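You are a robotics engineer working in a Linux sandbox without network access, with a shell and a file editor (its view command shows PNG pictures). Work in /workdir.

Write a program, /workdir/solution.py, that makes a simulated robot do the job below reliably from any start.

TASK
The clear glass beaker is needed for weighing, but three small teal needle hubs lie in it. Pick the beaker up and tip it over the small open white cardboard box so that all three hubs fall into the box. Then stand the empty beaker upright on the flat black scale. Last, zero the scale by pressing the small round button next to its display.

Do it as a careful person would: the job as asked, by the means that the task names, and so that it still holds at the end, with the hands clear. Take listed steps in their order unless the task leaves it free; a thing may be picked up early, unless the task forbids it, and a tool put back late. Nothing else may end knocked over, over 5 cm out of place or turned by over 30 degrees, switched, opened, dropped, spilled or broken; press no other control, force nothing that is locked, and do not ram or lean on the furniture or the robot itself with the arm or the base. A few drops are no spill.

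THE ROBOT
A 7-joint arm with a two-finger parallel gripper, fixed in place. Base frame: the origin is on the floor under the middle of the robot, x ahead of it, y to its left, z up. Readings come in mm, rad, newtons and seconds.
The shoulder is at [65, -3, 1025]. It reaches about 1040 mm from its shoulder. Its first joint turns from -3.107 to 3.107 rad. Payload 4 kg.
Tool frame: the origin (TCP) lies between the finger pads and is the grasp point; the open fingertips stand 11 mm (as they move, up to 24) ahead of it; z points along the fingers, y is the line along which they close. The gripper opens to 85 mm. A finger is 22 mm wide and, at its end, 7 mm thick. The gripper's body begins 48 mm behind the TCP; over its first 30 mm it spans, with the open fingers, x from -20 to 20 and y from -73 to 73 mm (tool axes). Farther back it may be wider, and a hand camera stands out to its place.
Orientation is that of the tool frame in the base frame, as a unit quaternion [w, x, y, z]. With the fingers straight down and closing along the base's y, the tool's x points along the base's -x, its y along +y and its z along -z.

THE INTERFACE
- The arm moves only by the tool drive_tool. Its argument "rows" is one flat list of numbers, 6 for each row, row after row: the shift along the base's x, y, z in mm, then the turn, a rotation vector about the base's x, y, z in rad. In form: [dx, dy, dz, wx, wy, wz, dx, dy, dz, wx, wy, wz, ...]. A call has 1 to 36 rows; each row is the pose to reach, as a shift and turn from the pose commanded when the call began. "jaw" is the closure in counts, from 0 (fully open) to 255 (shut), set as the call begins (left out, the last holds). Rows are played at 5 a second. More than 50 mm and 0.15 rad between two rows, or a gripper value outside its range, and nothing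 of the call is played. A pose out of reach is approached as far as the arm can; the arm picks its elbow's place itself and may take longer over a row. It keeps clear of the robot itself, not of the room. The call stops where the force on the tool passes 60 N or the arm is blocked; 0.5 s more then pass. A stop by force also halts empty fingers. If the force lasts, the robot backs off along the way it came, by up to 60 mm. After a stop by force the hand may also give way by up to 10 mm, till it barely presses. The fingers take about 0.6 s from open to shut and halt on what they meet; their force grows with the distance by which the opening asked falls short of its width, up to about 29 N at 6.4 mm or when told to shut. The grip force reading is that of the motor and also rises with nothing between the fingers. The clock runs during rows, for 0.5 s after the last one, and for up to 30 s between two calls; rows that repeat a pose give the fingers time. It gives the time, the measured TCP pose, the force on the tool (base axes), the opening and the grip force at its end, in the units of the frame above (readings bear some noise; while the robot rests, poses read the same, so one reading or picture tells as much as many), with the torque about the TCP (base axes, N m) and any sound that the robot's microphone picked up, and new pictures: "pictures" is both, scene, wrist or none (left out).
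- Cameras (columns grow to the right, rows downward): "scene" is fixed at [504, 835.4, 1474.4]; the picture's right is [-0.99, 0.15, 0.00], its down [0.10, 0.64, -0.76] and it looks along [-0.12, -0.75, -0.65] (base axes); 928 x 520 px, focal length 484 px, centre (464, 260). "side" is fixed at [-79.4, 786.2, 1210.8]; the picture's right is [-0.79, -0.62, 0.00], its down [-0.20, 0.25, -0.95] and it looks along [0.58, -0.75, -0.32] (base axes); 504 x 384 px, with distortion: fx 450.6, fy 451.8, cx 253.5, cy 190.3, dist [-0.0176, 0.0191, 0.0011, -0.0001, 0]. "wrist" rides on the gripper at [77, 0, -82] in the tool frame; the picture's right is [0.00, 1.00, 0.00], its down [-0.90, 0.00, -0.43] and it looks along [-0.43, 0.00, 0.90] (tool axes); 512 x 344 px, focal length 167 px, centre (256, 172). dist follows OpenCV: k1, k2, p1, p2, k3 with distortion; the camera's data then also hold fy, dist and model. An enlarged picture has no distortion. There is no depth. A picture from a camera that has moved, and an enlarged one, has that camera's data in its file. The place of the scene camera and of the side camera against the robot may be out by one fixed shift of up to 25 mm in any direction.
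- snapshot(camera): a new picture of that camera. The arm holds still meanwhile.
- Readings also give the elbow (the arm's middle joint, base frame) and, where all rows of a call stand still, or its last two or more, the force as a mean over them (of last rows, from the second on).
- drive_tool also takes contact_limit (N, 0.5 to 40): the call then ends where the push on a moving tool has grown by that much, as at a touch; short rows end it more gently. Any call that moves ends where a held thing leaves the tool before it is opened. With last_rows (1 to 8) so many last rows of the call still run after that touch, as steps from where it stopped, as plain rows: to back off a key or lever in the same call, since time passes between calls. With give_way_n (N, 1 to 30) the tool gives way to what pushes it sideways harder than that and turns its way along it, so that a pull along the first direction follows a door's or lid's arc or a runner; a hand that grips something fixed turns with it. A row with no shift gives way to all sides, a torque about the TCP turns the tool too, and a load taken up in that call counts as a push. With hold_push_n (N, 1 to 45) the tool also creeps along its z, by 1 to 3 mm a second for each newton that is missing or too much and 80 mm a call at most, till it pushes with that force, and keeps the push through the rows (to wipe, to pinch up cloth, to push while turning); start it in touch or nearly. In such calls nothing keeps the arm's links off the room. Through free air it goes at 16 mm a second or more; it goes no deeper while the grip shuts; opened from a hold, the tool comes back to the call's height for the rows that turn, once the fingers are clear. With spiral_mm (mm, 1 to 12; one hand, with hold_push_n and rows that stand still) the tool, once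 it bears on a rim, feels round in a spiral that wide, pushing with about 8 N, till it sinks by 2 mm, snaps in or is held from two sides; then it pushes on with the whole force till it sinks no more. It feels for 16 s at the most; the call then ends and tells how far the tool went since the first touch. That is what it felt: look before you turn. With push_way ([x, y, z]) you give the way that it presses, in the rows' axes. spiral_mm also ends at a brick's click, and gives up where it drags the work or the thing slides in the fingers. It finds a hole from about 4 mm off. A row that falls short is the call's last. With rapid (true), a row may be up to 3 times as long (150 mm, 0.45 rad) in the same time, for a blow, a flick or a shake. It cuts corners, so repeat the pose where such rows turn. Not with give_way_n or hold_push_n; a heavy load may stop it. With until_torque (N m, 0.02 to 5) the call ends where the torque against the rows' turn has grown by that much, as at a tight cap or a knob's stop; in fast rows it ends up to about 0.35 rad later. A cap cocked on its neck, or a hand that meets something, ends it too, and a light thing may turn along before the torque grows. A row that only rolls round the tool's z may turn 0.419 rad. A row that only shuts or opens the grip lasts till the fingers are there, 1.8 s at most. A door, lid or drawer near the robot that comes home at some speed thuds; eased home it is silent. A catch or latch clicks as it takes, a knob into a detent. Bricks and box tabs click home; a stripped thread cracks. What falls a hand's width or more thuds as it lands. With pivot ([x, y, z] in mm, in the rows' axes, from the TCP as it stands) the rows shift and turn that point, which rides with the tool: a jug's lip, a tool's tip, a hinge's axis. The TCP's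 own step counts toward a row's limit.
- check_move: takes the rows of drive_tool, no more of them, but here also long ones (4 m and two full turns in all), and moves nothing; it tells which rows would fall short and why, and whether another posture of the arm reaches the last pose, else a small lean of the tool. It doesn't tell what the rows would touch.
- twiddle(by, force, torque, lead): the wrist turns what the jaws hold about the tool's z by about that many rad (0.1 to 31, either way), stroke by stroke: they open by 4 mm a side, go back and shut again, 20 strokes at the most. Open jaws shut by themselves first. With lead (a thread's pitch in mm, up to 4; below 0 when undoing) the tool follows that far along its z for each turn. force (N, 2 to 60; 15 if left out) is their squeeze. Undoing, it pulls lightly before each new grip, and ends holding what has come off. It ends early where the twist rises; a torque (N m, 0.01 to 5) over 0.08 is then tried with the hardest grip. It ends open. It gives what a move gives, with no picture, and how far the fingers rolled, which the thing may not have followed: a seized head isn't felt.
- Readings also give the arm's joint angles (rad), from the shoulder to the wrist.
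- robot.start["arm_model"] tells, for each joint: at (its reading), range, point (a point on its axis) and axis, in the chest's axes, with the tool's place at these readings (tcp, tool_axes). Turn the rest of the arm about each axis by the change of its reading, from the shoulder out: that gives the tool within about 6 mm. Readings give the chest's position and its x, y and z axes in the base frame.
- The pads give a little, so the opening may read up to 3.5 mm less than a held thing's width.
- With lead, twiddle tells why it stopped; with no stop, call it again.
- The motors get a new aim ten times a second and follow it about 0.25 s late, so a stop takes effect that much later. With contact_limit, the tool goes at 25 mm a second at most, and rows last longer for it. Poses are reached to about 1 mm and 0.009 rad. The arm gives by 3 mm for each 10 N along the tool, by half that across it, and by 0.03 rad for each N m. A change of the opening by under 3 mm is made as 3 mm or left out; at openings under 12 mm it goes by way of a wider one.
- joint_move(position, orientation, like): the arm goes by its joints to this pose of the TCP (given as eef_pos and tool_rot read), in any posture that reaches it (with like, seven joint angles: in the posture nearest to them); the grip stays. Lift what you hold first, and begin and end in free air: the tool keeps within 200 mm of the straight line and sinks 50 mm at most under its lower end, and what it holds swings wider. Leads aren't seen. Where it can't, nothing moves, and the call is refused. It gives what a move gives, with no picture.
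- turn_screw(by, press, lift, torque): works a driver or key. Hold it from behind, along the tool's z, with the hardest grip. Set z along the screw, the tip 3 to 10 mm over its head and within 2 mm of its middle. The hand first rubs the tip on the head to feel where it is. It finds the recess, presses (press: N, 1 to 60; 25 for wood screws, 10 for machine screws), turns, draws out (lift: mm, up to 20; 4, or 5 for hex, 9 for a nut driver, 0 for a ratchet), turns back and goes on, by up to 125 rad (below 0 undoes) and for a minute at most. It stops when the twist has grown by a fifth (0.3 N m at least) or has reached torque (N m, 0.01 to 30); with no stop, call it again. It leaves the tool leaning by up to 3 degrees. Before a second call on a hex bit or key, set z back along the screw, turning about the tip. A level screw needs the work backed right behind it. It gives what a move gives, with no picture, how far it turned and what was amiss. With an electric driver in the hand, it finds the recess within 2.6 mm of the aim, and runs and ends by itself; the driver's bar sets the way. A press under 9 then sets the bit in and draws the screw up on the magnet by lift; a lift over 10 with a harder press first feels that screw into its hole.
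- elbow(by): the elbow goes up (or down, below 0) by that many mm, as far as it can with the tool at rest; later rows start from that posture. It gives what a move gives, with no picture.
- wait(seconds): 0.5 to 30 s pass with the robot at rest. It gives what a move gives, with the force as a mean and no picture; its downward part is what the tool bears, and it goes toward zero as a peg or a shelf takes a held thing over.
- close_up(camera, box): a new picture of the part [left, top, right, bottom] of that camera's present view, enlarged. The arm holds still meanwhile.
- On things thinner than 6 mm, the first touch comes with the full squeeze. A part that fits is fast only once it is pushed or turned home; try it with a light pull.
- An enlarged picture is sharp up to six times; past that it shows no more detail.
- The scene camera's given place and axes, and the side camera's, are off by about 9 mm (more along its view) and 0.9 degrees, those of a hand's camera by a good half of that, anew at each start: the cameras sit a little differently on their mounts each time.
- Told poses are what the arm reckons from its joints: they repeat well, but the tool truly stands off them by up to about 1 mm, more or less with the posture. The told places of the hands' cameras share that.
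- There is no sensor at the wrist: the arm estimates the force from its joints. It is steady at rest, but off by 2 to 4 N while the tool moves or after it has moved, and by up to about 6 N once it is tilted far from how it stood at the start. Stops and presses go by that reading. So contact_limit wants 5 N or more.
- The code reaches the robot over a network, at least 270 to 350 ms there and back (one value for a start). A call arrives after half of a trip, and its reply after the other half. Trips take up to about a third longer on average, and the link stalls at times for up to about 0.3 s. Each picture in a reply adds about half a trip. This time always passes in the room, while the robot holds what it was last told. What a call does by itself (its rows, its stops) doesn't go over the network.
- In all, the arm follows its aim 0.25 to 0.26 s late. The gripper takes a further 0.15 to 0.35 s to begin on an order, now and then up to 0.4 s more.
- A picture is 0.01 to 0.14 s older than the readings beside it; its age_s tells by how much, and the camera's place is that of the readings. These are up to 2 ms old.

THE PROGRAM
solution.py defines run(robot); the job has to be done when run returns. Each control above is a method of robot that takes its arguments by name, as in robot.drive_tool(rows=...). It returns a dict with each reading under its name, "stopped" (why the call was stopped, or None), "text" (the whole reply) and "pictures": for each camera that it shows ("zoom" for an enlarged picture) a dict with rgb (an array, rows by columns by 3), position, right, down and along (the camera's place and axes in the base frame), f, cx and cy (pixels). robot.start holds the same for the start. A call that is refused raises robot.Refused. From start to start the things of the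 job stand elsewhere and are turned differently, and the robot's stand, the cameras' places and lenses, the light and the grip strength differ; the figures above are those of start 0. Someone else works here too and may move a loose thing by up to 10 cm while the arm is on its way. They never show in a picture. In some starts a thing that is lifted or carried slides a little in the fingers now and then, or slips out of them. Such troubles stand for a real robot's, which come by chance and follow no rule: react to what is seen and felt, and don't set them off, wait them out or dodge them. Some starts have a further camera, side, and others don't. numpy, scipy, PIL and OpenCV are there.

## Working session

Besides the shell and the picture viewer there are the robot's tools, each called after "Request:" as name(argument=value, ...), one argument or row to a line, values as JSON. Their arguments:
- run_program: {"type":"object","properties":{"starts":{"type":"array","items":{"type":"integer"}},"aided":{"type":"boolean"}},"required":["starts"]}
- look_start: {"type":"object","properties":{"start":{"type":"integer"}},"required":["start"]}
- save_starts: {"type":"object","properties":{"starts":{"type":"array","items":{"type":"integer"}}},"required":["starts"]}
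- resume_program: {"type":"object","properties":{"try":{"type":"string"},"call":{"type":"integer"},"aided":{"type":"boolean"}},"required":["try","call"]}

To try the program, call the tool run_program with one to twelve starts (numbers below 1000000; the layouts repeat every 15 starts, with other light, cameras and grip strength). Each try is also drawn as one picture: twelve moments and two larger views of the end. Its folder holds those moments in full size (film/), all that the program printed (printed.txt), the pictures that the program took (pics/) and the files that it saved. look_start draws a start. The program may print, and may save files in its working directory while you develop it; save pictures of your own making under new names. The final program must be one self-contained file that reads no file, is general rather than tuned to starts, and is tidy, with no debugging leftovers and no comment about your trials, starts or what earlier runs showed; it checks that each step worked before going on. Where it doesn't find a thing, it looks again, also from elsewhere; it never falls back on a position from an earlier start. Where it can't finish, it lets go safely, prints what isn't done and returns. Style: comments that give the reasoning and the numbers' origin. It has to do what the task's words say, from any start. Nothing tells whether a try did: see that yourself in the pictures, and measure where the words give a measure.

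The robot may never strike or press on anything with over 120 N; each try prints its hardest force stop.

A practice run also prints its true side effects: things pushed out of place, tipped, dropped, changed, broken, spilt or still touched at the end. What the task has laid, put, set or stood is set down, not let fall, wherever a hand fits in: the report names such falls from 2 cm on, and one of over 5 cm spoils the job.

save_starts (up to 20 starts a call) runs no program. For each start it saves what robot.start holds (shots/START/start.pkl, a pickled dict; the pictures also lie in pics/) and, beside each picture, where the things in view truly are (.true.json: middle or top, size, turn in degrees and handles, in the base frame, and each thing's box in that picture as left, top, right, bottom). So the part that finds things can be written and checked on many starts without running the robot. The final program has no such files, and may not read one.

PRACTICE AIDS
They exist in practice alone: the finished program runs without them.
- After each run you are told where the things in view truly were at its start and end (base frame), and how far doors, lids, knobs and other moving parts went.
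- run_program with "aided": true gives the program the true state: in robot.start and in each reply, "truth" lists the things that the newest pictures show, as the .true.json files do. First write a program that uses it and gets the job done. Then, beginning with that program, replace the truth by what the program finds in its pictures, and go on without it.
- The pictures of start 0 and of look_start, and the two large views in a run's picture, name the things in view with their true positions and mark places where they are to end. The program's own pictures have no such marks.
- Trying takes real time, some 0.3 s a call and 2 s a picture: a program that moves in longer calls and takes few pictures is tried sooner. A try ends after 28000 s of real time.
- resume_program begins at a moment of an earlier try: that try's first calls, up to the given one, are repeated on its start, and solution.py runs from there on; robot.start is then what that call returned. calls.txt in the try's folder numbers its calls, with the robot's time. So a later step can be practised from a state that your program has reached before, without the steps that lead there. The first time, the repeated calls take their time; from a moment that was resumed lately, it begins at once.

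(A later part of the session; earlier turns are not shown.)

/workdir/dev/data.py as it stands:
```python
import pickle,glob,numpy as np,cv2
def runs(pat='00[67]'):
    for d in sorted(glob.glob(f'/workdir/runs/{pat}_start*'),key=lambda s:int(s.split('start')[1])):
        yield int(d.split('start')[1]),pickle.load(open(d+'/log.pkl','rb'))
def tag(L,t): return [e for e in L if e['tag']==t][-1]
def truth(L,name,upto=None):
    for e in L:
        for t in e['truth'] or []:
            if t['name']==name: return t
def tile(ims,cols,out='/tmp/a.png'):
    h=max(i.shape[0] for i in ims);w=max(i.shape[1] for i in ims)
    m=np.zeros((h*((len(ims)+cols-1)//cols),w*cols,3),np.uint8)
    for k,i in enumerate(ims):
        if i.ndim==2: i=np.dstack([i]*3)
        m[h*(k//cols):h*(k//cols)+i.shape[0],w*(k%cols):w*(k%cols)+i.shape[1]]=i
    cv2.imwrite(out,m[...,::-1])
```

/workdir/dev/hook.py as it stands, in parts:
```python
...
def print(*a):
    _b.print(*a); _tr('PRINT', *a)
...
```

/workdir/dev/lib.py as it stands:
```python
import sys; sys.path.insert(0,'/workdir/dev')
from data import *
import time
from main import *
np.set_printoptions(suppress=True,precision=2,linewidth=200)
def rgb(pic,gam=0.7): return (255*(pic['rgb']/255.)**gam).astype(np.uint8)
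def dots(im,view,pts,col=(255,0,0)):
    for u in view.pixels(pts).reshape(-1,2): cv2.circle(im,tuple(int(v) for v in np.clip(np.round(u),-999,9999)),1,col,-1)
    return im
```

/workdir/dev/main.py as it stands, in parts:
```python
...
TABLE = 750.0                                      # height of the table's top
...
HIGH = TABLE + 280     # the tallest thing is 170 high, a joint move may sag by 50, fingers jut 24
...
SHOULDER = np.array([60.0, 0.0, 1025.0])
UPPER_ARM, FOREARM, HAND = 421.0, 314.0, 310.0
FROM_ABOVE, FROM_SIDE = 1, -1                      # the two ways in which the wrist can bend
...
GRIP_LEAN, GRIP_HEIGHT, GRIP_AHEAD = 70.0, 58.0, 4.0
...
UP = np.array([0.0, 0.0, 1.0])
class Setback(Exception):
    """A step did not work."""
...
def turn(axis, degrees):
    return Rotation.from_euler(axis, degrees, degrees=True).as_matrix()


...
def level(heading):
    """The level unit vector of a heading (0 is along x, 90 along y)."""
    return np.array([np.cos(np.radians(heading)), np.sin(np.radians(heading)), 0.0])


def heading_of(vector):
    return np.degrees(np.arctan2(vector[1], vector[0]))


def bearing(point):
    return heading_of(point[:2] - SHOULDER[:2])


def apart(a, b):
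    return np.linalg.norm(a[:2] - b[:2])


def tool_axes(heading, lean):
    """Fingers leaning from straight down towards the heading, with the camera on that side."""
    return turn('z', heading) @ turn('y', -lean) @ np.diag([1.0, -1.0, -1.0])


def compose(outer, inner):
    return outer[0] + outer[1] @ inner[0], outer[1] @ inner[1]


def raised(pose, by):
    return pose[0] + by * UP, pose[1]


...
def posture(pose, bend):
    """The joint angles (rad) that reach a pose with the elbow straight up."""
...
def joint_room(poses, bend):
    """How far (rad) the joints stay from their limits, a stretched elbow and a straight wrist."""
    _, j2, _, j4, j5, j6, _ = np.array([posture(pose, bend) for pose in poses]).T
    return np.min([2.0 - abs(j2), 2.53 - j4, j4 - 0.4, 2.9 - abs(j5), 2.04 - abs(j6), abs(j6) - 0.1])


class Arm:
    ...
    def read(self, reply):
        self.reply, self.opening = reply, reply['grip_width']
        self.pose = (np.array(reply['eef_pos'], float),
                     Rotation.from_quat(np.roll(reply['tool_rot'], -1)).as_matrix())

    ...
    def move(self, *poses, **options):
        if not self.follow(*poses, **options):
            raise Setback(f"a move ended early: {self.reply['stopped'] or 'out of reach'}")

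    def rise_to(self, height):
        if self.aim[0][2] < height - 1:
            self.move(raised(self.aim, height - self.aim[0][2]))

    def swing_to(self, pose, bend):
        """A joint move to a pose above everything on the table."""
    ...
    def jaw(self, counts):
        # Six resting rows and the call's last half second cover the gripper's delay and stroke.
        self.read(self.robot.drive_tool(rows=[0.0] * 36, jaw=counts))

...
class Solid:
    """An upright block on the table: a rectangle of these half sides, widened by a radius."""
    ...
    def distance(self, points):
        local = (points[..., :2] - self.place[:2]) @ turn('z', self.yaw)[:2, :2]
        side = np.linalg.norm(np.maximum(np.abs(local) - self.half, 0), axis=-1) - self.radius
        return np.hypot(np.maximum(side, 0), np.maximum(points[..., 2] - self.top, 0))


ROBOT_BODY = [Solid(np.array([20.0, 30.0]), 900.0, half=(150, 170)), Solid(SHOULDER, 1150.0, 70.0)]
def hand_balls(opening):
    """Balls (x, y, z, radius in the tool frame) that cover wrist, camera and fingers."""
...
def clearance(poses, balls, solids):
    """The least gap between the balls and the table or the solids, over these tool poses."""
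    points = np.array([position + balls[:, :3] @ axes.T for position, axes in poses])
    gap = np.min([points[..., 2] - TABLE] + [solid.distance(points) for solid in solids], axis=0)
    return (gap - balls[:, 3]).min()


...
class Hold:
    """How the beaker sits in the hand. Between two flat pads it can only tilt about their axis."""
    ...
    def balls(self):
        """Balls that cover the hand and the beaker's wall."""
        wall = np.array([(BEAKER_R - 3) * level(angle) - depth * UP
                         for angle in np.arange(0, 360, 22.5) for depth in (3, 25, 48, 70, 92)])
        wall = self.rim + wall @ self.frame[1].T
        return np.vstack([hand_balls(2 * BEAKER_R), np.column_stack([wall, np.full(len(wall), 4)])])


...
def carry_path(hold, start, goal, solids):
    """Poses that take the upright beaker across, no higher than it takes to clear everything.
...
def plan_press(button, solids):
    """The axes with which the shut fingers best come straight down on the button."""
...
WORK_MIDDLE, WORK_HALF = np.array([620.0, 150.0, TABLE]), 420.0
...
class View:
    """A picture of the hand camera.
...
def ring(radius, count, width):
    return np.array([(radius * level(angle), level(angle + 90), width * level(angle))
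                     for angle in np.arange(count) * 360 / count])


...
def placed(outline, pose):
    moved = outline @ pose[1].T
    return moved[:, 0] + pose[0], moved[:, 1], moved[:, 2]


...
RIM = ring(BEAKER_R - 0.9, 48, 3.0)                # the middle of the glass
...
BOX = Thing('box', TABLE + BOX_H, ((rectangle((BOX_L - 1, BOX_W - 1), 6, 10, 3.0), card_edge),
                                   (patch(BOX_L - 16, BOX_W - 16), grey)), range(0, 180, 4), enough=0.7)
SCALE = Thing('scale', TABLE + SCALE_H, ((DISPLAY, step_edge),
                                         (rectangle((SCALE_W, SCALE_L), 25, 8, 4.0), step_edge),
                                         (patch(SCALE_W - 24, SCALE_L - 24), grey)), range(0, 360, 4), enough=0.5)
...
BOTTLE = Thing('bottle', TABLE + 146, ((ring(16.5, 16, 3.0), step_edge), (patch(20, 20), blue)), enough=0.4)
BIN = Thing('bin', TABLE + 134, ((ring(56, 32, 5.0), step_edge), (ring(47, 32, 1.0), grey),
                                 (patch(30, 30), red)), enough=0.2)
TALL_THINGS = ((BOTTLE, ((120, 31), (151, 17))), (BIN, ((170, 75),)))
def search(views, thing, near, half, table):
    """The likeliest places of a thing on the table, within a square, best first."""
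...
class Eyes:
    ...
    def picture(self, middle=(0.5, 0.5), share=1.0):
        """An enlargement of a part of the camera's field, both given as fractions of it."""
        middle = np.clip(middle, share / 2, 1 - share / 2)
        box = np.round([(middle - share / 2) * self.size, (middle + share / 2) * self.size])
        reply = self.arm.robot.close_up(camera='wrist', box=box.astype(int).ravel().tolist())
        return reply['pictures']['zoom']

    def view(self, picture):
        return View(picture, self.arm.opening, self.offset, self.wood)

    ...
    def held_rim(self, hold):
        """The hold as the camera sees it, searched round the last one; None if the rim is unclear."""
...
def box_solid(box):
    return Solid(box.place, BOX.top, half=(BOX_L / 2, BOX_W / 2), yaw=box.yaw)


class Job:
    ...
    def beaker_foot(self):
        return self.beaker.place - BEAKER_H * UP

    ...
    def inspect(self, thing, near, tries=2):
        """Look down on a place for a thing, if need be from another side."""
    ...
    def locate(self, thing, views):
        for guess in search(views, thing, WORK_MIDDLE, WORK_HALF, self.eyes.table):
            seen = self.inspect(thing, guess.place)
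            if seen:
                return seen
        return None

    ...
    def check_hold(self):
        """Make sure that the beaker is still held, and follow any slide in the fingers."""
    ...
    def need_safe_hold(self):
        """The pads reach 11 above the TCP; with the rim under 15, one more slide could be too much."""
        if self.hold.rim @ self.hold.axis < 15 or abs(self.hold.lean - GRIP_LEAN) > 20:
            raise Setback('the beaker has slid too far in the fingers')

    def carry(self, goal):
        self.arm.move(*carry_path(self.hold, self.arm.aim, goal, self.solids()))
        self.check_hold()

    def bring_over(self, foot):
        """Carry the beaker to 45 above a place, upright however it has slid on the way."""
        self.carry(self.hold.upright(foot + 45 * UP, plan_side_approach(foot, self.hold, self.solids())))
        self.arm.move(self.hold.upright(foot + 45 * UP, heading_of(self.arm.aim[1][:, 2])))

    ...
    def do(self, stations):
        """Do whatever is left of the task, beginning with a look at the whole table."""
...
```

View /tmp/a.png

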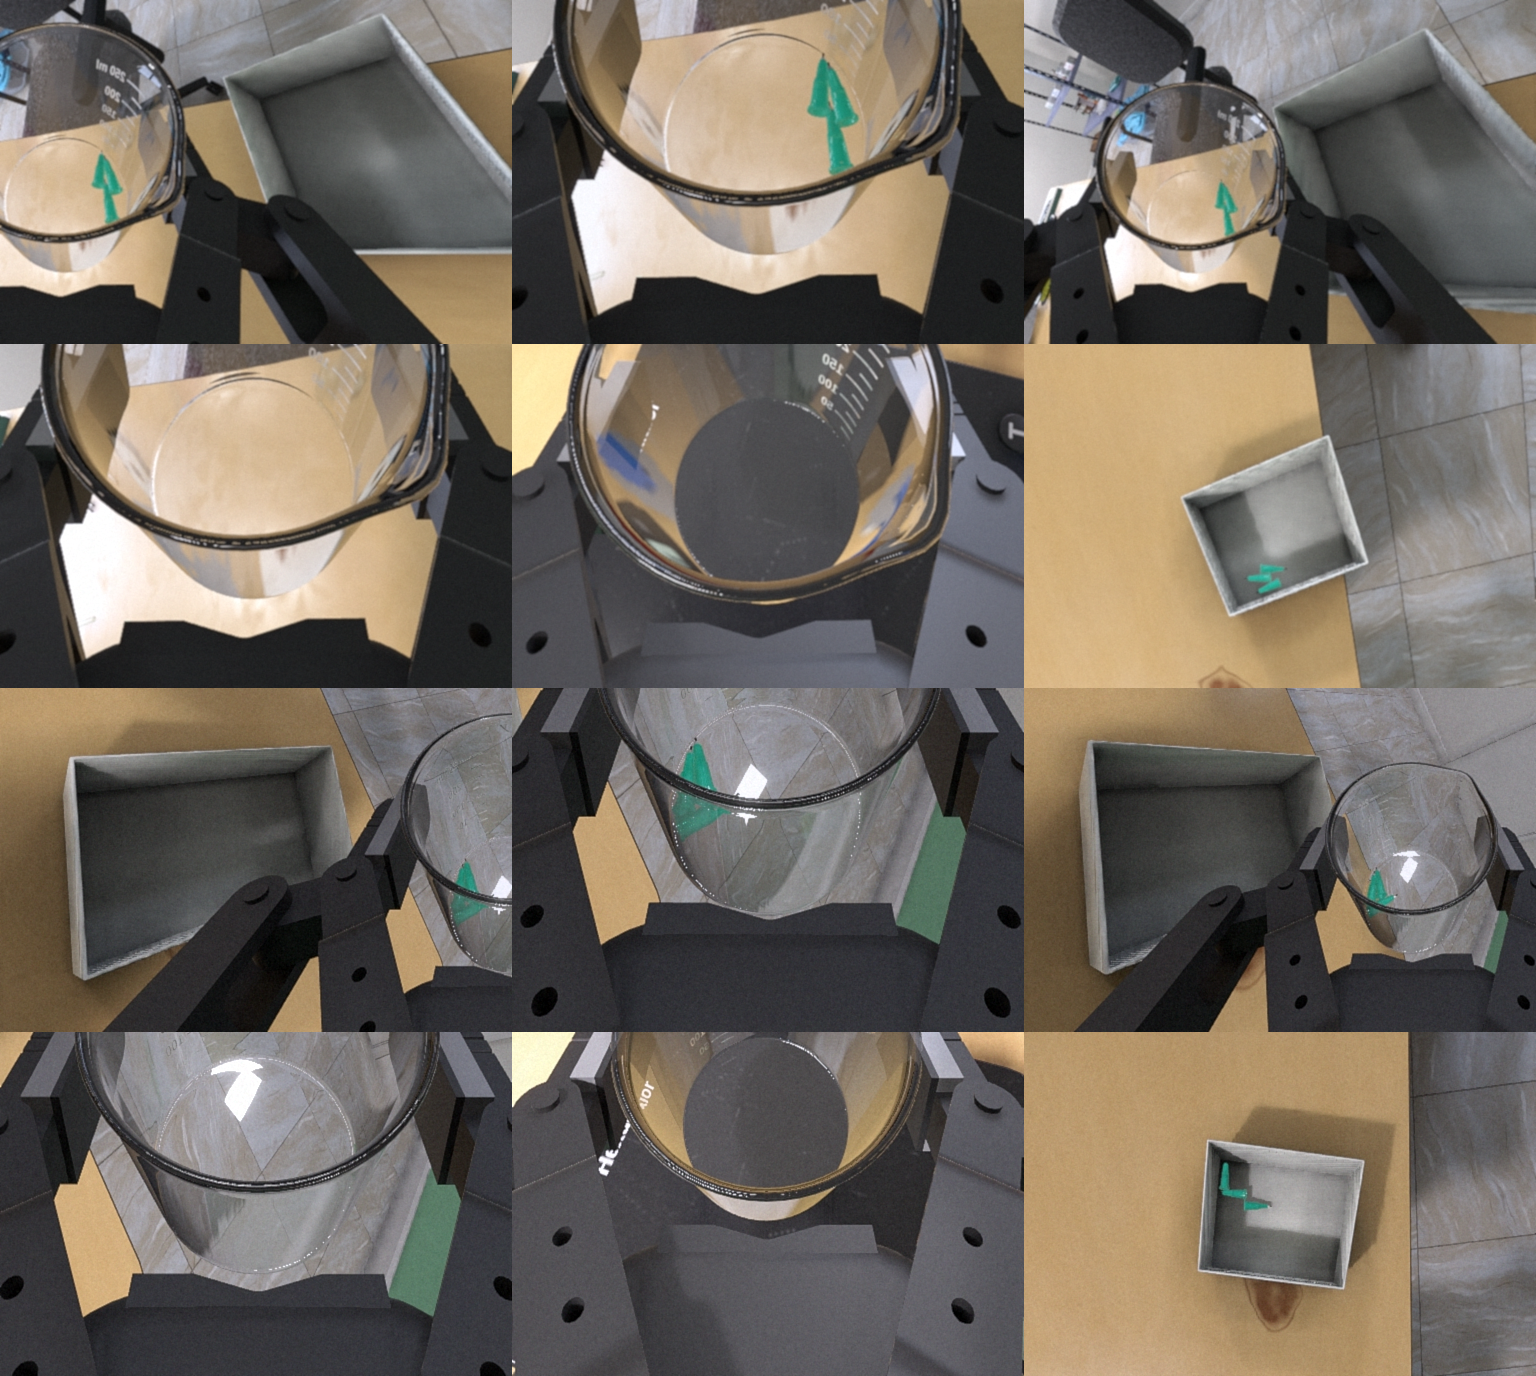

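```bash
cd /workdir; cat > /tmp/v.py <<'E'
exec(open('dev/lib.py').read())
L=dict(runs('008'))[1]
for k,e in enumerate(L):
    print(k,e['n'],e['tag'][-40:],[ (t['centre'],t['yaw']) for t in e['truth'] if t['name']=='alcohol bottle'])
E
python3 /tmp/v.py | grep "(\["; cut -c1-330 runs/008_start1/calls.txt | sed -n '14,22p;32,38p'
```

```text
0 3 look_round/survey [([550.0, 250.0, 824.0], 10.0)]
1 4 look_round/survey [([550.0, 250.0, 824.0], 10.0)]
2 6 look_round/survey [([550.0, 250.0, 824.0], 10.0)]
3 7 look_round/survey [([550.0, 250.0, 824.0], 10.0)]
6 12 look_round/locate/inspect/find/confirm [([550.0, 250.0, 824.0], 10.0)]
7 14 look_round/locate/inspect/find/confirm [([550.0, 250.0, 824.0], 10.0)]
8 16 look_round/locate/inspect/find/confirm [([550.0, 250.0, 824.0], 10.0)]
9 20 look_round/survey [([550.0, 250.0, 824.0], 10.0)]
10 21 look_round/survey [([550.0, 250.0, 824.0], 10.0)]
11 23 look_round/survey [([550.0, 250.0, 824.0], 10.0)]
12 24 look_round/survey [([550.0, 250.0, 824.0], 10.0)]
15 29 look_round/locate/inspect/find/confirm [([550.0, 250.0, 824.0], 10.0)]
16 31 look_round/locate/inspect/find/confirm [([550.0, 250.0, 824.0], 10.0)]
17 33 look_round/locate/inspect/find/confirm [([550.0, 250.0, 824.0], 10.0)]
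18 36 ach_for_beaker/beaker_stays/find/confirm [([550.0, 250.0, 824.0], 10.0)]
19 38 ach_for_beaker/beaker_stays/find/confirm [([550.0, 250.0, 824.0], 10.0)]
20 40 ach_for_beaker/beaker_stays/find/confirm [([550.0, 250.0, 824.0], 10.0)]
21 42 pick_up/held_rim [([550.0, 250.0, 824.0], 10.0)]
22 44 pick_up/check_hold/held_rim [([550.0, 250.0, 824.0], 10.0)]
23 46 r/tip_over_box/carry/check_hold/held_rim [([550.0, 250.0, 824.0], 10.0)]
24 48 _beaker/tip_over_box/check_hold/held_rim [([550.0, 250.0, 824.0], 10.0)]
25 49 aker/tip_over_box/box_stays/find/confirm [([550.0, 250.0, 824.0], 10.0)]
26 50 empty_beaker/tip_over_box/teal_in_beaker [([550.0, 250.0, 824.0], 10.0)]
27 52 empty_beaker/tip_over_box/confirm [([550.0, 250.0, 824.0], 10.0)]
28 58 _beaker/tip_over_box/check_hold/held_rim [([550.0, 250.0, 824.0], 10.0)]
29 59 empty_beaker/tip_over_box/teal_in_beaker [([550.0, 250.0, 824.0], 10.0)]
30 61 stand_on_scale/check_hold/held_rim [([550.0, 250.0, 824.0], 10.0)]
31 63 ale/bring_over/carry/check_hold/held_rim [([550.0, 250.0, 824.0], 10.0)]
32 65 stand_on_scale [([550.0, 250.0, 824.0], 10.0)]
33 70 stand_on_scale/find/confirm [([550.0, 250.0, 824.0], 10.0)]
34 73 check_box/inspect/find/confirm [([550.0, 250.0, 824.0], 10.0)]
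35 74 check_box/teal_at_box [([550.0, 250.0, 824.0], 10.0)]
36 77 zero_scale/read_scale/find/confirm [([550.0, 250.0, 824.0], 10.0)]
37 78 zero_scale/read_scale/display_is_zero [([550.0, 250.0, 824.0], 10.0)]
38 84 zero_scale/read_scale/find/confirm [([553.0, 244.0, 824.0], 8.0)]
39 85 zero_scale/read_scale/display_is_zero [([553.0, 244.0, 824.0], 8.0)]
14 49.5 s close_up
15 60.5 s joint_move
16 60.9 s close_up
17 63.6 s drive_tool
18 65.6 s drive_tool
19 70.8 s joint_move
20 71.1 s close_up
21 71.7 s close_up
22 76.4 s joint_move
32 129.0 s joint_move
33 129.5 s close_up
34 143.8 s joint_move
35 145.4 s drive_tool
36 145.7 s close_up
37 147.6 s drive_tool
38 147.9 s close_up
```

```bash
cd /workdir; grep "search bottle\|search bin" runs/008_start1/trace.txt runs/008_start14/trace.txt | cut -c1-150; ls runs/008_start1/film; cat > /tmp/v.py <<'E'
exec(open('dev/lib.py').read())
import re
def tall(b,n): return [Solid(np.array(b,float),870,31),Solid(np.array(b,float),901,17),Solid(np.array(n,float),920,75)]
txt=open('runs/008_start1/trace.txt').read()
b=eval(re.findall(r'search bottle \S+ (.*)',txt)[-1])[0][0]; n=eval(re.findall(r'search bin \S+ (.*)',txt)[-1])[0][0]
button=np.array([521.5,327.6,771]); bk=Solid(np.array([465.2,433.3]),863,40)
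R=plan_press(button,tall(b,n)+[bk]); print('heading',heading_of(R[:,0]))
B=hand_balls(0); p=button+22*UP
pts=p+B[:,:3]@R.T
g=np.min([s.distance(pts) for s in tall((550,250),(700,290))],0)-B[:,3]
for k in np.argsort(g)[:4]: print(B[k],g[k])
for hd in range(-100,181,20):
    R=tool_axes(hd,0); print(hd,[round(clearance([(p,R)],B[B[:,2]<-20],[s]),0) for s in tall((550,250),(700,290))+[bk]])
E
python3 /tmp/v.py
```

```text
runs/008_start1/trace.txt:    search bottle 420.0 [([551.0, 255.0], 0.87), ([545.0, 237.0], 0.21)]
runs/008_start1/trace.txt:    search bin 420.0 [([701.0, 294.0], 0.54)]
runs/008_start1/trace.txt:    search bottle 420.0 [([551.0, 252.0], 0.33), ([563.0, 240.0], 0.15), ([536.0, 261.0], 0.1)]
runs/008_start1/trace.txt:    search bin 420.0 [([704.0, 291.0], 0.44)]
runs/008_start14/trace.txt:    search bottle 420.0 [([551.0, 249.0], 0.91), ([548.0, 231.0], 0.15), ([533.0, 249.0], 0.12)]
runs/008_start14/trace.txt:    search bin 420.0 [([698.0, 288.0], 0.57)]
00_0s.png
01_20s.png
02_49s.png
03_66s.png
04_76s.png
05_109s.png
06_129s.png
07_154s.png
08_179s.png
09_203s.png
10_227s.png
11_251s.png
heading 65.36938626669733
[  0.  45. -70.  17.] 12.138944646752215
[  0.  52. -90.  17.] 13.864710670340102
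[-36.   0. -95.  22.] 14.28102403777109
[  0.  18. -72.  23.] 17.14128945478886
-100 [np.float64(1.0), np.float64(0.0), np.float64(38.0), np.float64(38.0)]
-80 [np.float64(-2.0), np.float64(-25.0), np.float64(44.0), np.float64(31.0)]
-60 [np.float64(-2.0), np.float64(-25.0), np.float64(36.0), np.float64(28.0)]
-40 [np.float64(0.0), np.float64(-0.0), np.float64(18.0), np.float64(32.0)]
-20 [np.float64(8.0), np.float64(20.0), np.float64(4.0), np.float64(39.0)]
0 [np.float64(-5.0), np.float64(4.0), np.float64(5.0), np.float64(26.0)]
20 [np.float64(-10.0), np.float64(-3.0), np.float64(22.0), np.float64(18.0)]
40 [np.float64(-5.0), np.float64(4.0), np.float64(39.0), np.float64(19.0)]
60 [np.float64(8.0), np.float64(20.0), np.float64(42.0), np.float64(28.0)]
80 [np.float64(8.0), np.float64(16.0), np.float64(38.0), np.float64(21.0)]
100 [np.float64(3.0), np.float64(9.0), np.float64(44.0), np.float64(7.0)]
120 [np.float64(2.0), np.float64(9.0), np.float64(53.0), np.float64(5.0)]
140 [np.float64(8.0), np.float64(15.0), np.float64(53.0), np.float64(8.0)]
160 [np.float64(8.0), np.float64(20.0), np.float64(50.0), np.float64(25.0)]
180 [np.float64(-5.0), np.float64(4.0), np.float64(50.0), np.float64(26.0)]
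```

```bash
cd /workdir; cat > /tmp/v.py <<'E'
exec(open('dev/lib.py').read())
S=[Solid(np.array([550.,250]),870,31),Solid(np.array([550.,250]),901,17),Solid(np.array([700.,290]),920,75),Solid(np.array([465.,428]),863,40)]
B=hand_balls(0); B=B[B[:,2]<-20]; button=np.array([520,324,771.])
for lean in (-20,-10,0,10,20,30):
  for side in (-20,-10,0,10,20):
    r=[]
    for hd in range(-90,170,10):
        R=tool_axes(hd,lean)@turn('x',side)
        tip=np.array([-11*np.sign(lean),-7*np.sign(side),24])
        p=button-R@tip
        poses=[(p+h*UP,R) for h in (0,30,60,100,240)]
        r.append((round(clearance(poses,B,S)),hd,round(joint_room(poses,1),2)))
    print(lean,side,[tuple(float(v) for v in x) for x in sorted(r)[-2:]],end=' | ')
  print()
E
python3 /tmp/v.py
```

```text
-20 -20 [(12.0, 0.0, -0.4), (17.0, 140.0, 0.2)] | -20 -10 [(16.0, 160.0, 0.24), (19.0, 150.0, 0.34)] | -20 0 [(12.0, 70.0, -0.02), (14.0, 160.0, 0.55)] | -20 10 [(17.0, 80.0, -0.4), (18.0, 90.0, -0.4)] | -20 20 [(9.0, 90.0, -0.4), (20.0, 100.0, -0.4)] | 
-10 -20 [(6.0, 130.0, 0.16), (8.0, -10.0, -0.4)] | -10 -10 [(5.0, 140.0, 0.41), (10.0, 0.0, 0.08)] | -10 0 [(13.0, 160.0, 0.65), (17.0, 70.0, 0.29)] | -10 10 [(7.0, 90.0, 0.06), (7.0, 100.0, 0.07)] | -10 20 [(11.0, 100.0, -0.4), (22.0, -90.0, 0.11)] | 
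0 -20 [(3.0, -10.0, 0.02), (5.0, 120.0, 0.13)] | 0 -10 [(9.0, 70.0, 0.63), (11.0, 60.0, 0.65)] | 0 0 [(10.0, 150.0, 0.53), (12.0, 70.0, 0.53)] | 0 10 [(6.0, 160.0, 0.25), (10.0, -90.0, 0.53)] | 0 20 [(11.0, 110.0, -0.4), (13.0, -80.0, 0.25)] | 
10 -20 [(11.0, 90.0, 0.11), (11.0, 100.0, 0.06)] | 10 -10 [(14.0, 70.0, 0.37), (17.0, 80.0, 0.35)] | 10 0 [(8.0, -30.0, 0.64), (13.0, -20.0, 0.65)] | 10 10 [(15.0, 150.0, 0.07), (18.0, 140.0, 0.11)] | 10 20 [(13.0, 130.0, -0.4), (14.0, 120.0, -0.4)] | 
20 -20 [(14.0, -70.0, -0.4), (16.0, 60.0, 0.16)] | 20 -10 [(6.0, -70.0, -0.02), (6.0, 40.0, 0.23)] | 20 0 [(12.0, -30.0, 0.65), (14.0, -20.0, 0.55)] | 20 10 [(2.0, -10.0, 0.16), (2.0, 140.0, -0.01)] | 20 20 [(10.0, 150.0, -0.4), (15.0, 160.0, -0.4)] | 
30 -20 [(18.0, -80.0, -0.42), (18.0, 50.0, 0.22)] | 30 -10 [(9.0, 40.0, 0.1), (11.0, -90.0, -0.4)] | 30 0 [(5.0, 20.0, 0.08), (7.0, 10.0, 0.19)] | 30 10 [(11.0, -20.0, 0.31), (11.0, 0.0, 0.09)] | 30 20 [(11.0, -40.0, 0.39), (16.0, -50.0, 0.5)] | 
```

```bash
cd /workdir; cat > dev/ed.py <<'E'
class Ed:
    def __init__(s,p='/workdir/dev/main.py'): s.p=p; s.t=open(p).read()
    def rep(s,a,b,n=1):
        assert s.t.count(a)==n,(a,s.t.count(a)); s.t=s.t.replace(a,b)
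    def span(s,a,b,new):
        i=s.t.index(a); j=s.t.index(b,i); s.t=s.t[:i]+new+s.t[j:]
    def save(s): open(s.p,'w').write(s.t)
E
python3 - <<'E'
import sys; sys.path.insert(0,'dev')
from ed import Ed
e=Ed()
# --- posture changes through an in-plane pose
e.rep('''def joint_room(poses, bend):''','''def round_shoulder(start, goal):
    """Level side poses from above one to above another, at the height of the higher.

    The wrist goes round the shoulder, since a straight line could bring it too close.
    """
    ends = []
    for position, axes in (start, goal):
        wrist = position - HAND * axes[:, 2]
        ends.append((bearing(wrist), apart(wrist, SHOULDER), heading_of(axes[:, 2]),
                     np.degrees(np.arccos(-axes[2, 2]))))
    path = []
    for angle, radius, heading, lean in np.linspace(*ends, 12):
        axes = tool_axes(heading, lean)
        position = SHOULDER + radius * level(angle) + HAND * axes[:, 2]
        path.append((np.append(position[:2], max(start[0][2], goal[0][2])), axes))
    return path


def in_line(point):
    """A side pose towards a point, in the arm's own plane, where the wrist changes its bend easily."""
    position = SHOULDER + 680 * level(bearing(point))            # half stretched
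    return np.append(position[:2], HIGH), tool_axes(bearing(point), GRIP_LEAN)


def joint_room(poses, bend):''')
e.span('    def swing_to(self, pose, bend):','    def jaw(self','''    def joint_move(self, pose, bend):
        self.read(self.robot.joint_move(
            position=pose[0].tolist(), like=posture(pose, bend).tolist(),
            orientation=np.roll(Rotation.from_matrix(pose[1]).as_quat(), 1).tolist()))
        self.aim = self.pose if self.reply['stopped'] else pose
        if self.reply['stopped']:
            raise Setback(f"a joint move ended early: {self.reply['stopped']}")

    def travel(self, pose, bend):
        """Go with an empty hand, above everything on the table, to a pose at that height."""
        self.rise_to(HIGH)
        sideways = self.reply['joint angles'][5] < 0
        if bend == FROM_SIDE:
            if not sideways:
                self.joint_move(in_line(pose[0]), FROM_SIDE)
            self.move(*round_shoulder(self.aim, pose), pose)
        else:
            if sideways:
                self.move(*round_shoulder(self.aim, in_line(self.aim[0])))
            self.joint_move(pose, FROM_ABOVE)

''')
e.t=e.t.replace('.swing_to(','.travel(')
e.span('def carry_path(','def plan_press','''def carry_path(hold, start, goal, solids):
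    """Poses that take the upright beaker across, no higher than it takes to clear everything."""
    path = round_shoulder(start, goal)
    # 25 is a slide in the fingers (up to 12) and as much again for errors of sight.
    while clearance(path, hold.balls(), solids) < 25 and path[0][0][2] < HIGH:
        path = [raised(pose, 10) for pose in path]
    return path + [goal]


''')
e.rep("for offset in np.arange(-120, 121, 10.0):\n        axes = tool_axes(bearing(button)","for offset in np.arange(-120, 121, 5.0):\n        axes = tool_axes(bearing(button)")
e.rep('''        gap = clearance(poses, hand_balls(0), solids)
''','''        gap = clearance(poses, hand_balls(0)[hand_balls(0)[:, 2] < 0], solids)    # not the tips
''')
# --- blur that follows the zoom
e.rep('''    def __init__(self, picture, opening, offset, wood):
        blurred = cv2.GaussianBlur(np.asarray(picture['rgb'], np.float32), (0, 0), 0.6)
''','''    def __init__(self, picture, opening, offset, wood, blur=0.6):
        blurred = cv2.GaussianBlur(np.asarray(picture['rgb'], np.float32), (0, 0), blur)
''')
e.rep('''    def view(self, picture):
        return View(picture, self.arm.opening, self.offset, self.wood)
''','''    def view(self, picture, blur=0.6):
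        return View(picture, self.arm.opening, self.offset, self.wood, blur)
''')
e.rep('''        return self.view(self.picture((low + high) / 2, max((high - low).max(), 1 / 6)))
''','''        picture = self.picture((low + high) / 2, max((high - low).max(), 1 / 6))
        # Smoothing over 0.4 mm takes out the grain and the glints on the glass, and keeps all edges.
        return self.view(picture, max(0.6, 0.4 * picture['f'] / np.linalg.norm(point - camera)))
''')
e.rep('''(view.position[2] - BOX.top) / (view.position[2] - TABLE)''','''(view.position[2] - BOX.top) / (view.position[2] - area[..., 2:])''')
# --- tall things are always kept, and looked at closely
e.rep('''        self.tall = [Solid(seen.place, TABLE + height, radius) for thing, shape in TALL_THINGS
                     for seen in search(views, thing, WORK_MIDDLE, WORK_HALF, self.eyes.table)[:1]
                     if seen.score >= thing.enough for height, radius in shape]
        self.scale = self.locate(SCALE, views)
''','''        for thing, shape in TALL_THINGS:
            # An obstacle that isn't there does less harm than one that is missed: a guess will do.
            for guess in search(views, thing, WORK_MIDDLE, WORK_HALF, self.eyes.table)[:1]:
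                place = (self.inspect(thing, guess.place) or guess).place
                self.tall[thing.name] = [Solid(place, TABLE + height, radius) for height, radius in shape]
        self.scale = self.locate(SCALE, views)
''')
e.rep("self.tall = []                               # solids round the bottle and the bin","self.tall = {}                               # solids round the bottle and the bin")
e.rep("return ROBOT_BODY + self.tall + [scale] + [box_solid(self.box)] * with_box","return sum(self.tall.values(), ROBOT_BODY) + [scale] + [box_solid(self.box)] * with_box")
e.rep("plan_press(button, self.tall + [beaker])","plan_press(button, sum(self.tall.values(), [beaker]))")
e.rep("TALL_THINGS = ((BOTTLE, ((120, 31), (151, 17))), (BIN, ((170, 75),)))","TALL_THINGS = ((BIN, ((170, 75),)), (BOTTLE, ((120, 31), (151, 17))))")
# --- regrip after a slide at the lift
e.rep('''        self.arm.move(raised(self.arm.aim, 20), step=8)
        self.check_hold()
''','''        self.arm.move(raised(self.arm.aim, 20), step=8)
        self.check_hold()
        self.need_reserve(27)                        # while the table is this near, a new grip is cheap
''')
e.span("    def need_safe_hold(self):","    def carry(self",'''    def need_reserve(self, height=15):
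        """The rim has to stand this high above the middle of the pads, which are 22 wide."""
        if self.hold.rim @ self.hold.axis < height or abs(self.hold.lean - GRIP_LEAN) > 20:
            raise Setback('the beaker has slid too far in the fingers')

''')
e.t=e.t.replace('need_safe_hold()','need_reserve()')
e.span("                # With the TCP 130 above the box","            except Setback as why:",'''                if apart(self.arm.aim[0], self.beaker.place) > 20:
                    # With the TCP 130 above the box, the beaker clears it at any roll.
                    self.arm.rise_to(BOX.top + 130)
                    self.arm.move((self.arm.aim[0], tool_axes(self.arm.heading, self.hold.lean)))
                    self.bring_over(self.beaker_foot())
''')
e.t=e.t.replace('heading_of(self.arm.aim[1][:, 2])','self.arm.heading')
e.rep('''    def follow(self''','''    @property
    def heading(self):
        return heading_of(self.aim[1][:, 2])

    def follow(self''')
e.save()
E
cat dev/main.py dev/hook.py > solution.py; python3 -c "import solution"
```

```text
(no output)
```

Request:
run_program(
  starts=[1,4,9,11,15,20],
  aided=true,
)

```text
start 1: the program ran to its end; ended at 188 s after 77 calls; force stops 0; side effects: none; picture: runs/009_start1/film.png
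truly, at the start (base frame, mm): lab beaker middle [412.0, 48.0, 797.0], turned -7.0 degrees; needle box middle [622.0, -101.0, 779.0], turned 100.0 degrees; kitchen scale pan top [465.0, 428.0, 768.0], turned 0.0 degrees; kitchen scale tare button middle [520.0, 324.0, 769.0], slid to -0.0 (shut 0.0, open 2.0)
truly, at the end (base frame, mm): lab beaker middle [467.0, 431.0, 815.0], turned 64.0 degrees; needle box middle [622.0, -101.0, 779.0], turned 100.0 degrees; kitchen scale pan top [465.0, 428.0, 768.0], turned 0.0 degrees; kitchen scale tare button middle [520.0, 324.0, 769.0], slid to -0.0 (shut 0.0, open 2.0); alcohol bottle cap middle [550.0, 250.0, 893.0], turned 10.0 degrees; alcohol bottle middle [550.0, 250.0, 824.0], turned 10.0 degrees; kitchen scale middle [465.0, 410.0, 759.0], turned 0.0 degrees; sharps bin flap middle [686.0, 328.0, 898.0], turned to 150.0 degrees (shut 0.0, open 150.0); sharps bin middle [700.0, 290.0, 817.0], turned 20.0 degrees
truly, parts that move: kitchen scale tare button slides from 0 (shut) to 2 (open) mm: -0 at the start, -0 to 1.3 on the way, -0 at the end; sharps bin flap turns from 0 (shut) to 150 (open) degrees: 150 at the start, 150 to 150 on the way, 150 at the end
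The beaker is empty and stands on the scale, and the scale is zeroed.

start 4: the program ran to its end; ended at 496 s after 185 calls; force stops 0; side effects: none; picture: runs/009_start4/film.png
truly, at the start (base frame, mm): lab beaker middle [413.0, 3.0, 797.0], turned 76.0 degrees; needle box middle [733.0, -52.0, 779.0], turned -86.0 degrees; kitchen scale pan top [415.0, 428.0, 768.0], turned 0.0 degrees; kitchen scale tare button middle [470.0, 324.0, 769.0], slid to -0.0 (shut 0.0, open 2.0)
truly, at the end (base frame, mm): lab beaker middle [412.0, 425.0, 815.0], turned 149.0 degrees; needle box middle [733.0, -52.0, 779.0], turned -86.0 degrees; kitchen scale pan top [415.0, 428.0, 768.0], turned 0.0 degrees; kitchen scale tare button middle [470.0, 324.0, 769.0], slid to -0.0 (shut 0.0, open 2.0); alcohol bottle cap middle [500.0, 250.0, 893.0], turned 10.0 degrees; alcohol bottle middle [500.0, 250.0, 824.0], turned 10.0 degrees; kitchen scale middle [415.0, 410.0, 759.0], turned 0.0 degrees; sharps bin flap middle [636.0, 328.0, 898.0], turned to 150.0 degrees (shut 0.0, open 150.0); sharps bin middle [650.0, 290.0, 817.0], turned 20.0 degrees
truly, parts that move: kitchen scale tare button slides from 0 (shut) to 2 (open) mm: -0 at the start, -0 to 1.2 on the way, -0 at the end; sharps bin flap turns from 0 (shut) to 150 (open) degrees: 150 at the start, 150 to 150 on the way, 150 at the end
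Setback: the beaker is no longer seen where it stood.
Setback: the beaker is no longer seen where it stood.
Setback: the beaker is no longer seen where it stood.
The beaker is empty and stands on the scale, and the scale is zeroed.

start 9: the program ran to its end; ended at 453 s after 181 calls; force stops 0; side effects: none; picture: runs/009_start9/film.png
truly, at the start (base frame, mm): lab beaker middle [505.0, -80.0, 797.0], turned 79.0 degrees; needle box middle [639.0, -42.0, 779.0], turned -100.0 degrees; kitchen scale pan top [415.0, 428.0, 768.0], turned 0.0 degrees; kitchen scale tare button middle [470.0, 324.0, 769.0], slid to -0.0 (shut 0.0, open 2.0); alcohol bottle cap middle [500.0, 250.0, 893.0], turned 10.0 degrees; kitchen scale middle [415.0, 410.0, 759.0], turned 0.0 degrees; alcohol bottle middle [500.0, 250.0, 824.0], turned 10.0 degrees
truly, at the end (base frame, mm): lab beaker middle [420.0, 427.0, 815.0], turned 149.0 degrees; needle box middle [639.0, -42.0, 779.0], turned -100.0 degrees; kitchen scale pan top [415.0, 428.0, 768.0], turned 0.0 degrees; kitchen scale tare button middle [470.0, 324.0, 769.0], slid to -0.0 (shut 0.0, open 2.0); alcohol bottle cap middle [500.0, 250.0, 893.0], turned 10.0 degrees; alcohol bottle middle [500.0, 250.0, 824.0], turned 10.0 degrees; kitchen scale middle [415.0, 410.0, 759.0], turned 0.0 degrees; sharps bin flap middle [636.0, 328.0, 898.0], turned to 150.0 degrees (shut 0.0, open 150.0); sharps bin middle [650.0, 290.0, 817.0], turned 20.0 degrees
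truly, parts that move: kitchen scale tare button slides from 0 (shut) to 2 (open) mm: -0 at the start, -0 to 0.9 on the way, -0 at the end; sharps bin flap turns from 0 (shut) to 150 (open) degrees: 150 at the start, 150 to 150 on the way, 150 at the end
Setback: the scale is not under the beaker.
Setback: the scale is not under the beaker.
The beaker is empty and stands on the scale, and the scale is zeroed.

start 11: the program ran to its end; ended at 292 s after 119 calls; force stops 0; side effects: none; picture: runs/009_start11/film.png
truly, at the start (base frame, mm): lab beaker middle [606.0, -16.0, 797.0], turned 57.0 degrees; needle box middle [629.0, -143.0, 779.0], turned -109.0 degrees; kitchen scale pan top [465.0, 378.0, 768.0], turned 0.0 degrees; kitchen scale tare button middle [520.0, 274.0, 769.0], slid to -0.0 (shut 0.0, open 2.0)
truly, at the end (base frame, mm): lab beaker middle [466.0, 379.0, 815.0], turned 111.0 degrees; needle box middle [629.0, -143.0, 779.0], turned -108.0 degrees; kitchen scale pan top [465.0, 378.0, 768.0], turned 0.0 degrees; kitchen scale tare button middle [520.0, 274.0, 769.0], slid to -0.0 (shut 0.0, open 2.0); alcohol bottle cap middle [550.0, 200.0, 893.0], turned 10.0 degrees; alcohol bottle middle [550.0, 200.0, 824.0], turned 10.0 degrees; kitchen scale middle [465.0, 360.0, 759.0], turned 0.0 degrees; sharps bin flap middle [686.0, 278.0, 898.0], turned to 150.0 degrees (shut 0.0, open 150.0); sharps bin middle [700.0, 240.0, 817.0], turned 20.0 degrees
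truly, parts that move: kitchen scale tare button slides from 0 (shut) to 2 (open) mm: -0 at the start, -0 to 1.4 on the way, -0 at the end; sharps bin flap turns from 0 (shut) to 150 (open) degrees: 150 at the start, 150 to 150 on the way, 150 at the end
Setback: the beaker has slid too far in the fingers.
The beaker is empty and stands on the scale, and the scale is zeroed.

start 15: the program ran to its end; ended at 183 s after 73 calls; force stops 0; side effects: none; picture: runs/009_start15/film.png
truly, at the start (base frame, mm): lab beaker middle [414.0, -79.0, 797.0], turned -170.0 degrees; needle box middle [636.0, -83.0, 779.0], turned -76.0 degrees; kitchen scale pan top [465.0, 428.0, 768.0], turned 0.0 degrees; kitchen scale tare button middle [520.0, 324.0, 769.0], slid to -0.0 (shut 0.0, open 2.0)
truly, at the end (base frame, mm): lab beaker middle [467.0, 428.0, 815.0], turned -92.0 degrees; needle box middle [636.0, -83.0, 779.0], turned -76.0 degrees; kitchen scale pan top [465.0, 428.0, 768.0], turned 0.0 degrees; kitchen scale tare button middle [520.0, 324.0, 769.0], slid to -0.0 (shut 0.0, open 2.0); alcohol bottle cap middle [550.0, 250.0, 893.0], turned 10.0 degrees; alcohol bottle middle [550.0, 250.0, 824.0], turned 10.0 degrees; kitchen scale middle [465.0, 410.0, 759.0], turned 0.0 degrees; sharps bin flap middle [686.0, 328.0, 898.0], turned to 150.0 degrees (shut 0.0, open 150.0); sharps bin middle [700.0, 290.0, 817.0], turned 20.0 degrees
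truly, parts that move: kitchen scale tare button slides from 0 (shut) to 2 (open) mm: -0 at the start, -0 to 1.4 on the way, -0 at the end; sharps bin flap turns from 0 (shut) to 150 (open) degrees: 150 at the start, 150 to 150 on the way, 150 at the end
The beaker is empty and stands on the scale, and the scale is zeroed.

start 20: the program ran to its end; ended at 175 s after 73 calls; force stops 0; side effects: none; picture: runs/009_start20/film.png
truly, at the start (base frame, mm): lab beaker middle [600.0, 65.0, 797.0], turned 86.0 degrees; needle box middle [723.0, 42.0, 779.0], turned 41.0 degrees; kitchen scale pan top [515.0, 428.0, 768.0], turned 0.0 degrees; kitchen scale tare button middle [570.0, 324.0, 769.0], slid to -0.0 (shut 0.0, open 2.0); alcohol bottle cap middle [600.0, 250.0, 893.0], turned 10.0 degrees; alcohol bottle middle [600.0, 250.0, 824.0], turned 10.0 degrees
truly, at the end (base frame, mm): lab beaker middle [515.0, 428.0, 815.0], turned 133.0 degrees; needle box middle [723.0, 42.0, 779.0], turned 41.0 degrees; kitchen scale pan top [515.0, 428.0, 768.0], turned 0.0 degrees; kitchen scale tare button middle [570.0, 324.0, 769.0], slid to -0.0 (shut 0.0, open 2.0); alcohol bottle cap middle [600.0, 250.0, 893.0], turned 10.0 degrees; alcohol bottle middle [600.0, 250.0, 824.0], turned 10.0 degrees; kitchen scale middle [515.0, 410.0, 759.0], turned 0.0 degrees; sharps bin flap middle [736.0, 328.0, 898.0], turned to 150.0 degrees (shut 0.0, open 150.0); sharps bin middle [750.0, 290.0, 817.0], turned 20.0 degrees
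truly, parts that move: kitchen scale tare button slides from 0 (shut) to 2 (open) mm: -0 at the start, -0 to 1.2 on the way, -0 at the end; sharps bin flap turns from 0 (shut) to 150 (open) degrees: 150 at the start, 150 to 150 on the way, 150 at the end
The beaker is empty and stands on the scale, and the scale is zeroed.
```

```bash
cd /workdir; grep -h "beaker\b.*NONE\|PRINT\|search beaker 1" runs/009_start4/trace.txt | cut -c1-150 | sed -n 1,14p; echo; for s in 1 4 9 11 15 20; do echo == $s; grep "held_rim\|PRINT\|teal_" runs/009_start$s/trace.txt | sed 's/true centre in tool//; s/held_rim//' | cut -c1-90; done > /tmp/o.txt; sed -n '/== 11/,/== 15/p' /tmp/o.txt; cat > /tmp/v.py <<'E'
exec(open('dev/lib.py').read())
R=dict(runs('009'))
ims=[e['pic']['rgb'] for e in R[4] if 'beaker_stays' in e['tag']][:6]
ims+=[e['pic']['rgb'] for e in R[9] if e['tag']=='stand_on_scale'][:3]
tile(ims,3)
E
python3 /tmp/v.py
```

```text
    search beaker 12 [([413.0, 4.0], 0.78)]
    search beaker 12 [([413.0, 5.0], 0.89)]
    search beaker 12 [([413.0, 5.0], 0.44)]
confirm [15] beaker NONE at [412.8   5.2 845. ]
    search beaker 120.0 [([413.0, 5.0], 0.48), ([410.0, 74.0], 0.17), ([531.0, -11.0], 0.16), ([477.0, -52.0], 0.14)]
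    search beaker 12 [([413.0, 5.0], 0.44)]
confirm [17] beaker NONE at [412.8   5.2 845. ]
    search beaker 12 [([410.0, 74.0], 0.16)]
confirm [18] beaker NONE at [409.8  74.2 845. ]
PRINT Setback: the beaker is no longer seen where it stood.
    search beaker 12 [([413.0, 4.0], 0.81)]
    search beaker 12 [([413.0, 5.0], 0.83)]
    search beaker 12 [([413.0, 5.0], 0.43)]
confirm [34] beaker NONE at [412.8   4.7 845. ]

== 11
 [17] [35.2 -1.1 -8.3] lean 69.4  [-9.5 -0.7  7.7] tilt 0
 [18] [21.3 -1.3 -4.3] lean 69.1  [-23.6   0.1  11.9] tilt 1
PRINT Setback: the beaker has slid too far in the fingers.
 [36] [34.9 -1.1 -8.7] lean 69.2  [-9.7  0.2  7.4] tilt 0
 [37] [34.6 -1.3 -8.5] lean 68.4  [-10.3   0.1   7.4] tilt 0
 [38] [34.2 -1.3 -7.7] lean 66.6  [-9.4 -0.4  8.1] tilt 0
 [39] [34.2 -1.7 -8.1] lean 68.1  [-10.    0.5   8.1] tilt 51
teal_in_beaker [41] 203
 [43] [35.  -1.7 -7.6] lean 67.3  [-9.4 -0.2  9.2] tilt 51
teal_in_beaker [44] 0
 [45] [34.8 -1.5 -7.2] lean 66.0  [-8.4 -0.6  9.3] tilt 1
 [46] [34.8 -1.6 -7.7] lean 66.3  [-8.4 -0.4  9.1] tilt 2
teal_at_box [50] (np.int64(183), np.int64(0))
PRINT The beaker is empty and stands on the scale, and the scale is zeroed.
== 15
```

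View /tmp/a.png

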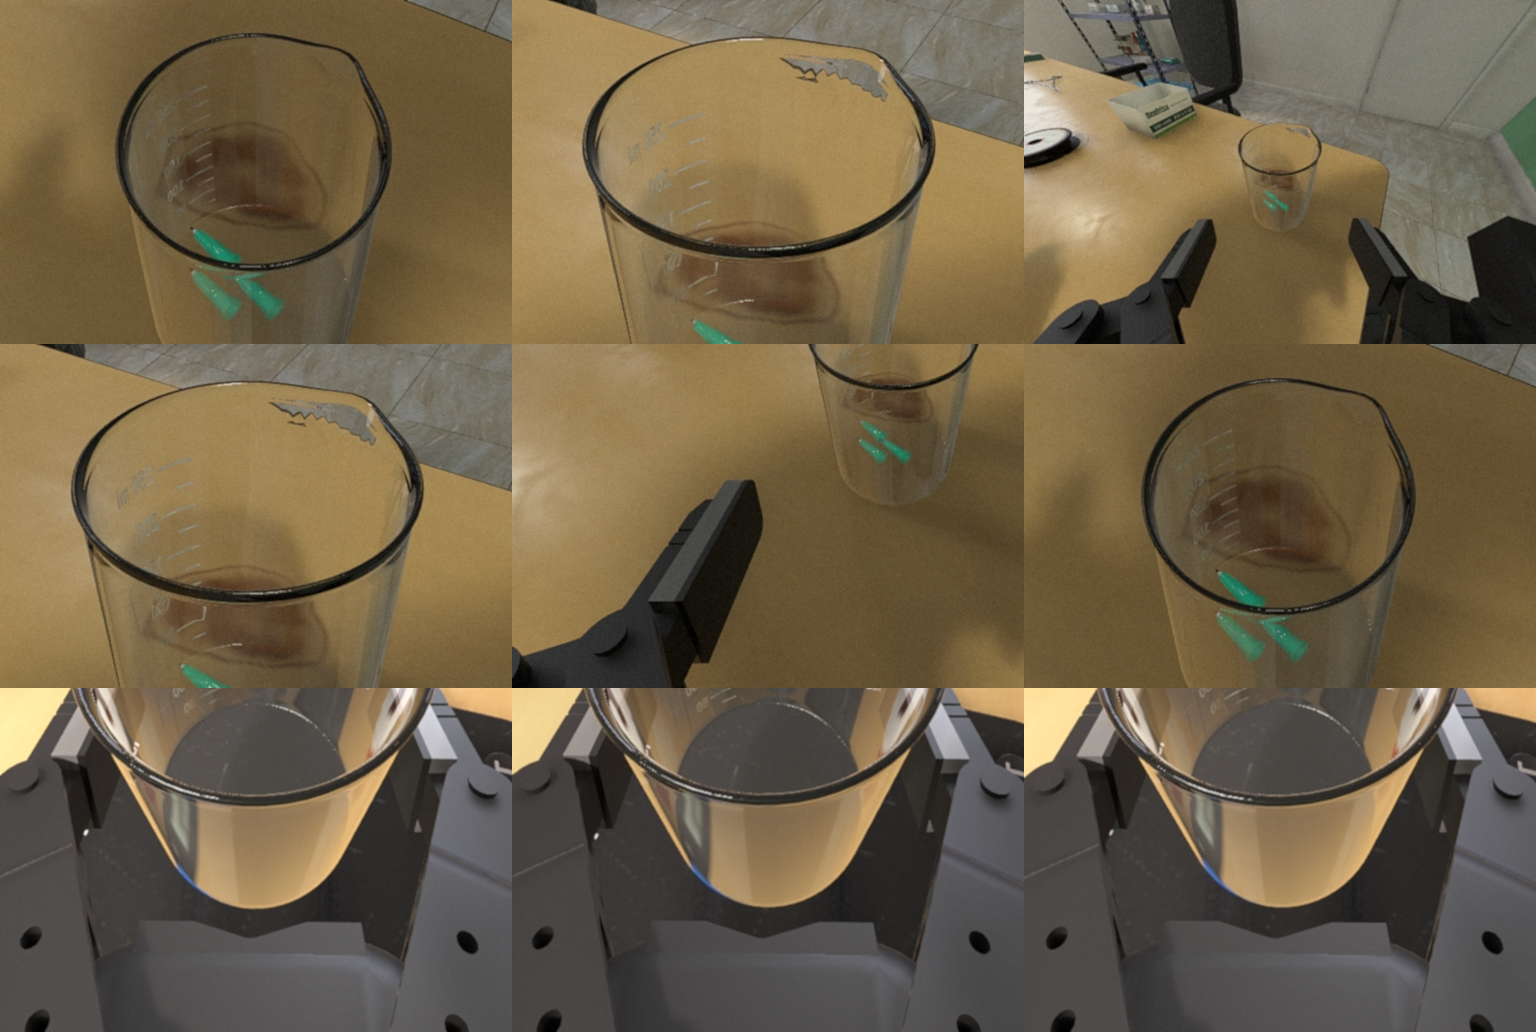

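```bash
cd /workdir; cat >> dev/lib.py <<'E'
def view_of(e,point=None):
    blur=0.6 if point is None else max(0.6,0.4*e['pic']['f']/np.linalg.norm(point-e['pic']['position']))
    return View(e['pic'],e['width'],e['offset'],e['wood'],blur)
def true(e,name): return next((t for t in e['truth'] or [] if t['name']==name),None)
def allruns(*pats):
    for p in pats:
        for n,L in runs(p): yield f'{p}/{n}',L
class FakeEyes(Eyes):
    def __init__(s,e):
        s.e=e; s.arm=type('A',(),dict(pose=e['pose'],opening=e['width'])); s.offset=e['offset']; s.wood=e['wood']; s.table=Solid(**e['table'])
    def close_up(s,point,radius,axes=None): s.v=view_of(s.e,point); return s.v
E
cat > /tmp/v.py <<'E'
exec(open('dev/lib.py').read())
ims=[]
for nm,L in allruns('008','009'):
    E=[e for e in L if e['tag'].endswith('held_rim')]
    if nm in ('008/1','008/14','009/4','009/20'):
      for e in (E[0],E[3],E[-1]):
        ey=FakeEyes(e); h=ey.held_rim(Hold(**e['hold'])); im=rgb(e['pic'])
        p,R=compose(ey.v.tool,h.frame)
        dots(im,ey.v,placed(RIM,(p,R))[0]); dots(im,ey.v,placed(ring(33,48,1),(p-93*R[:,2],R))[0],(0,0,255)); ims.append(im)
tile(ims,3)
E
python3 /tmp/v.py
```

```text
(no output)
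```

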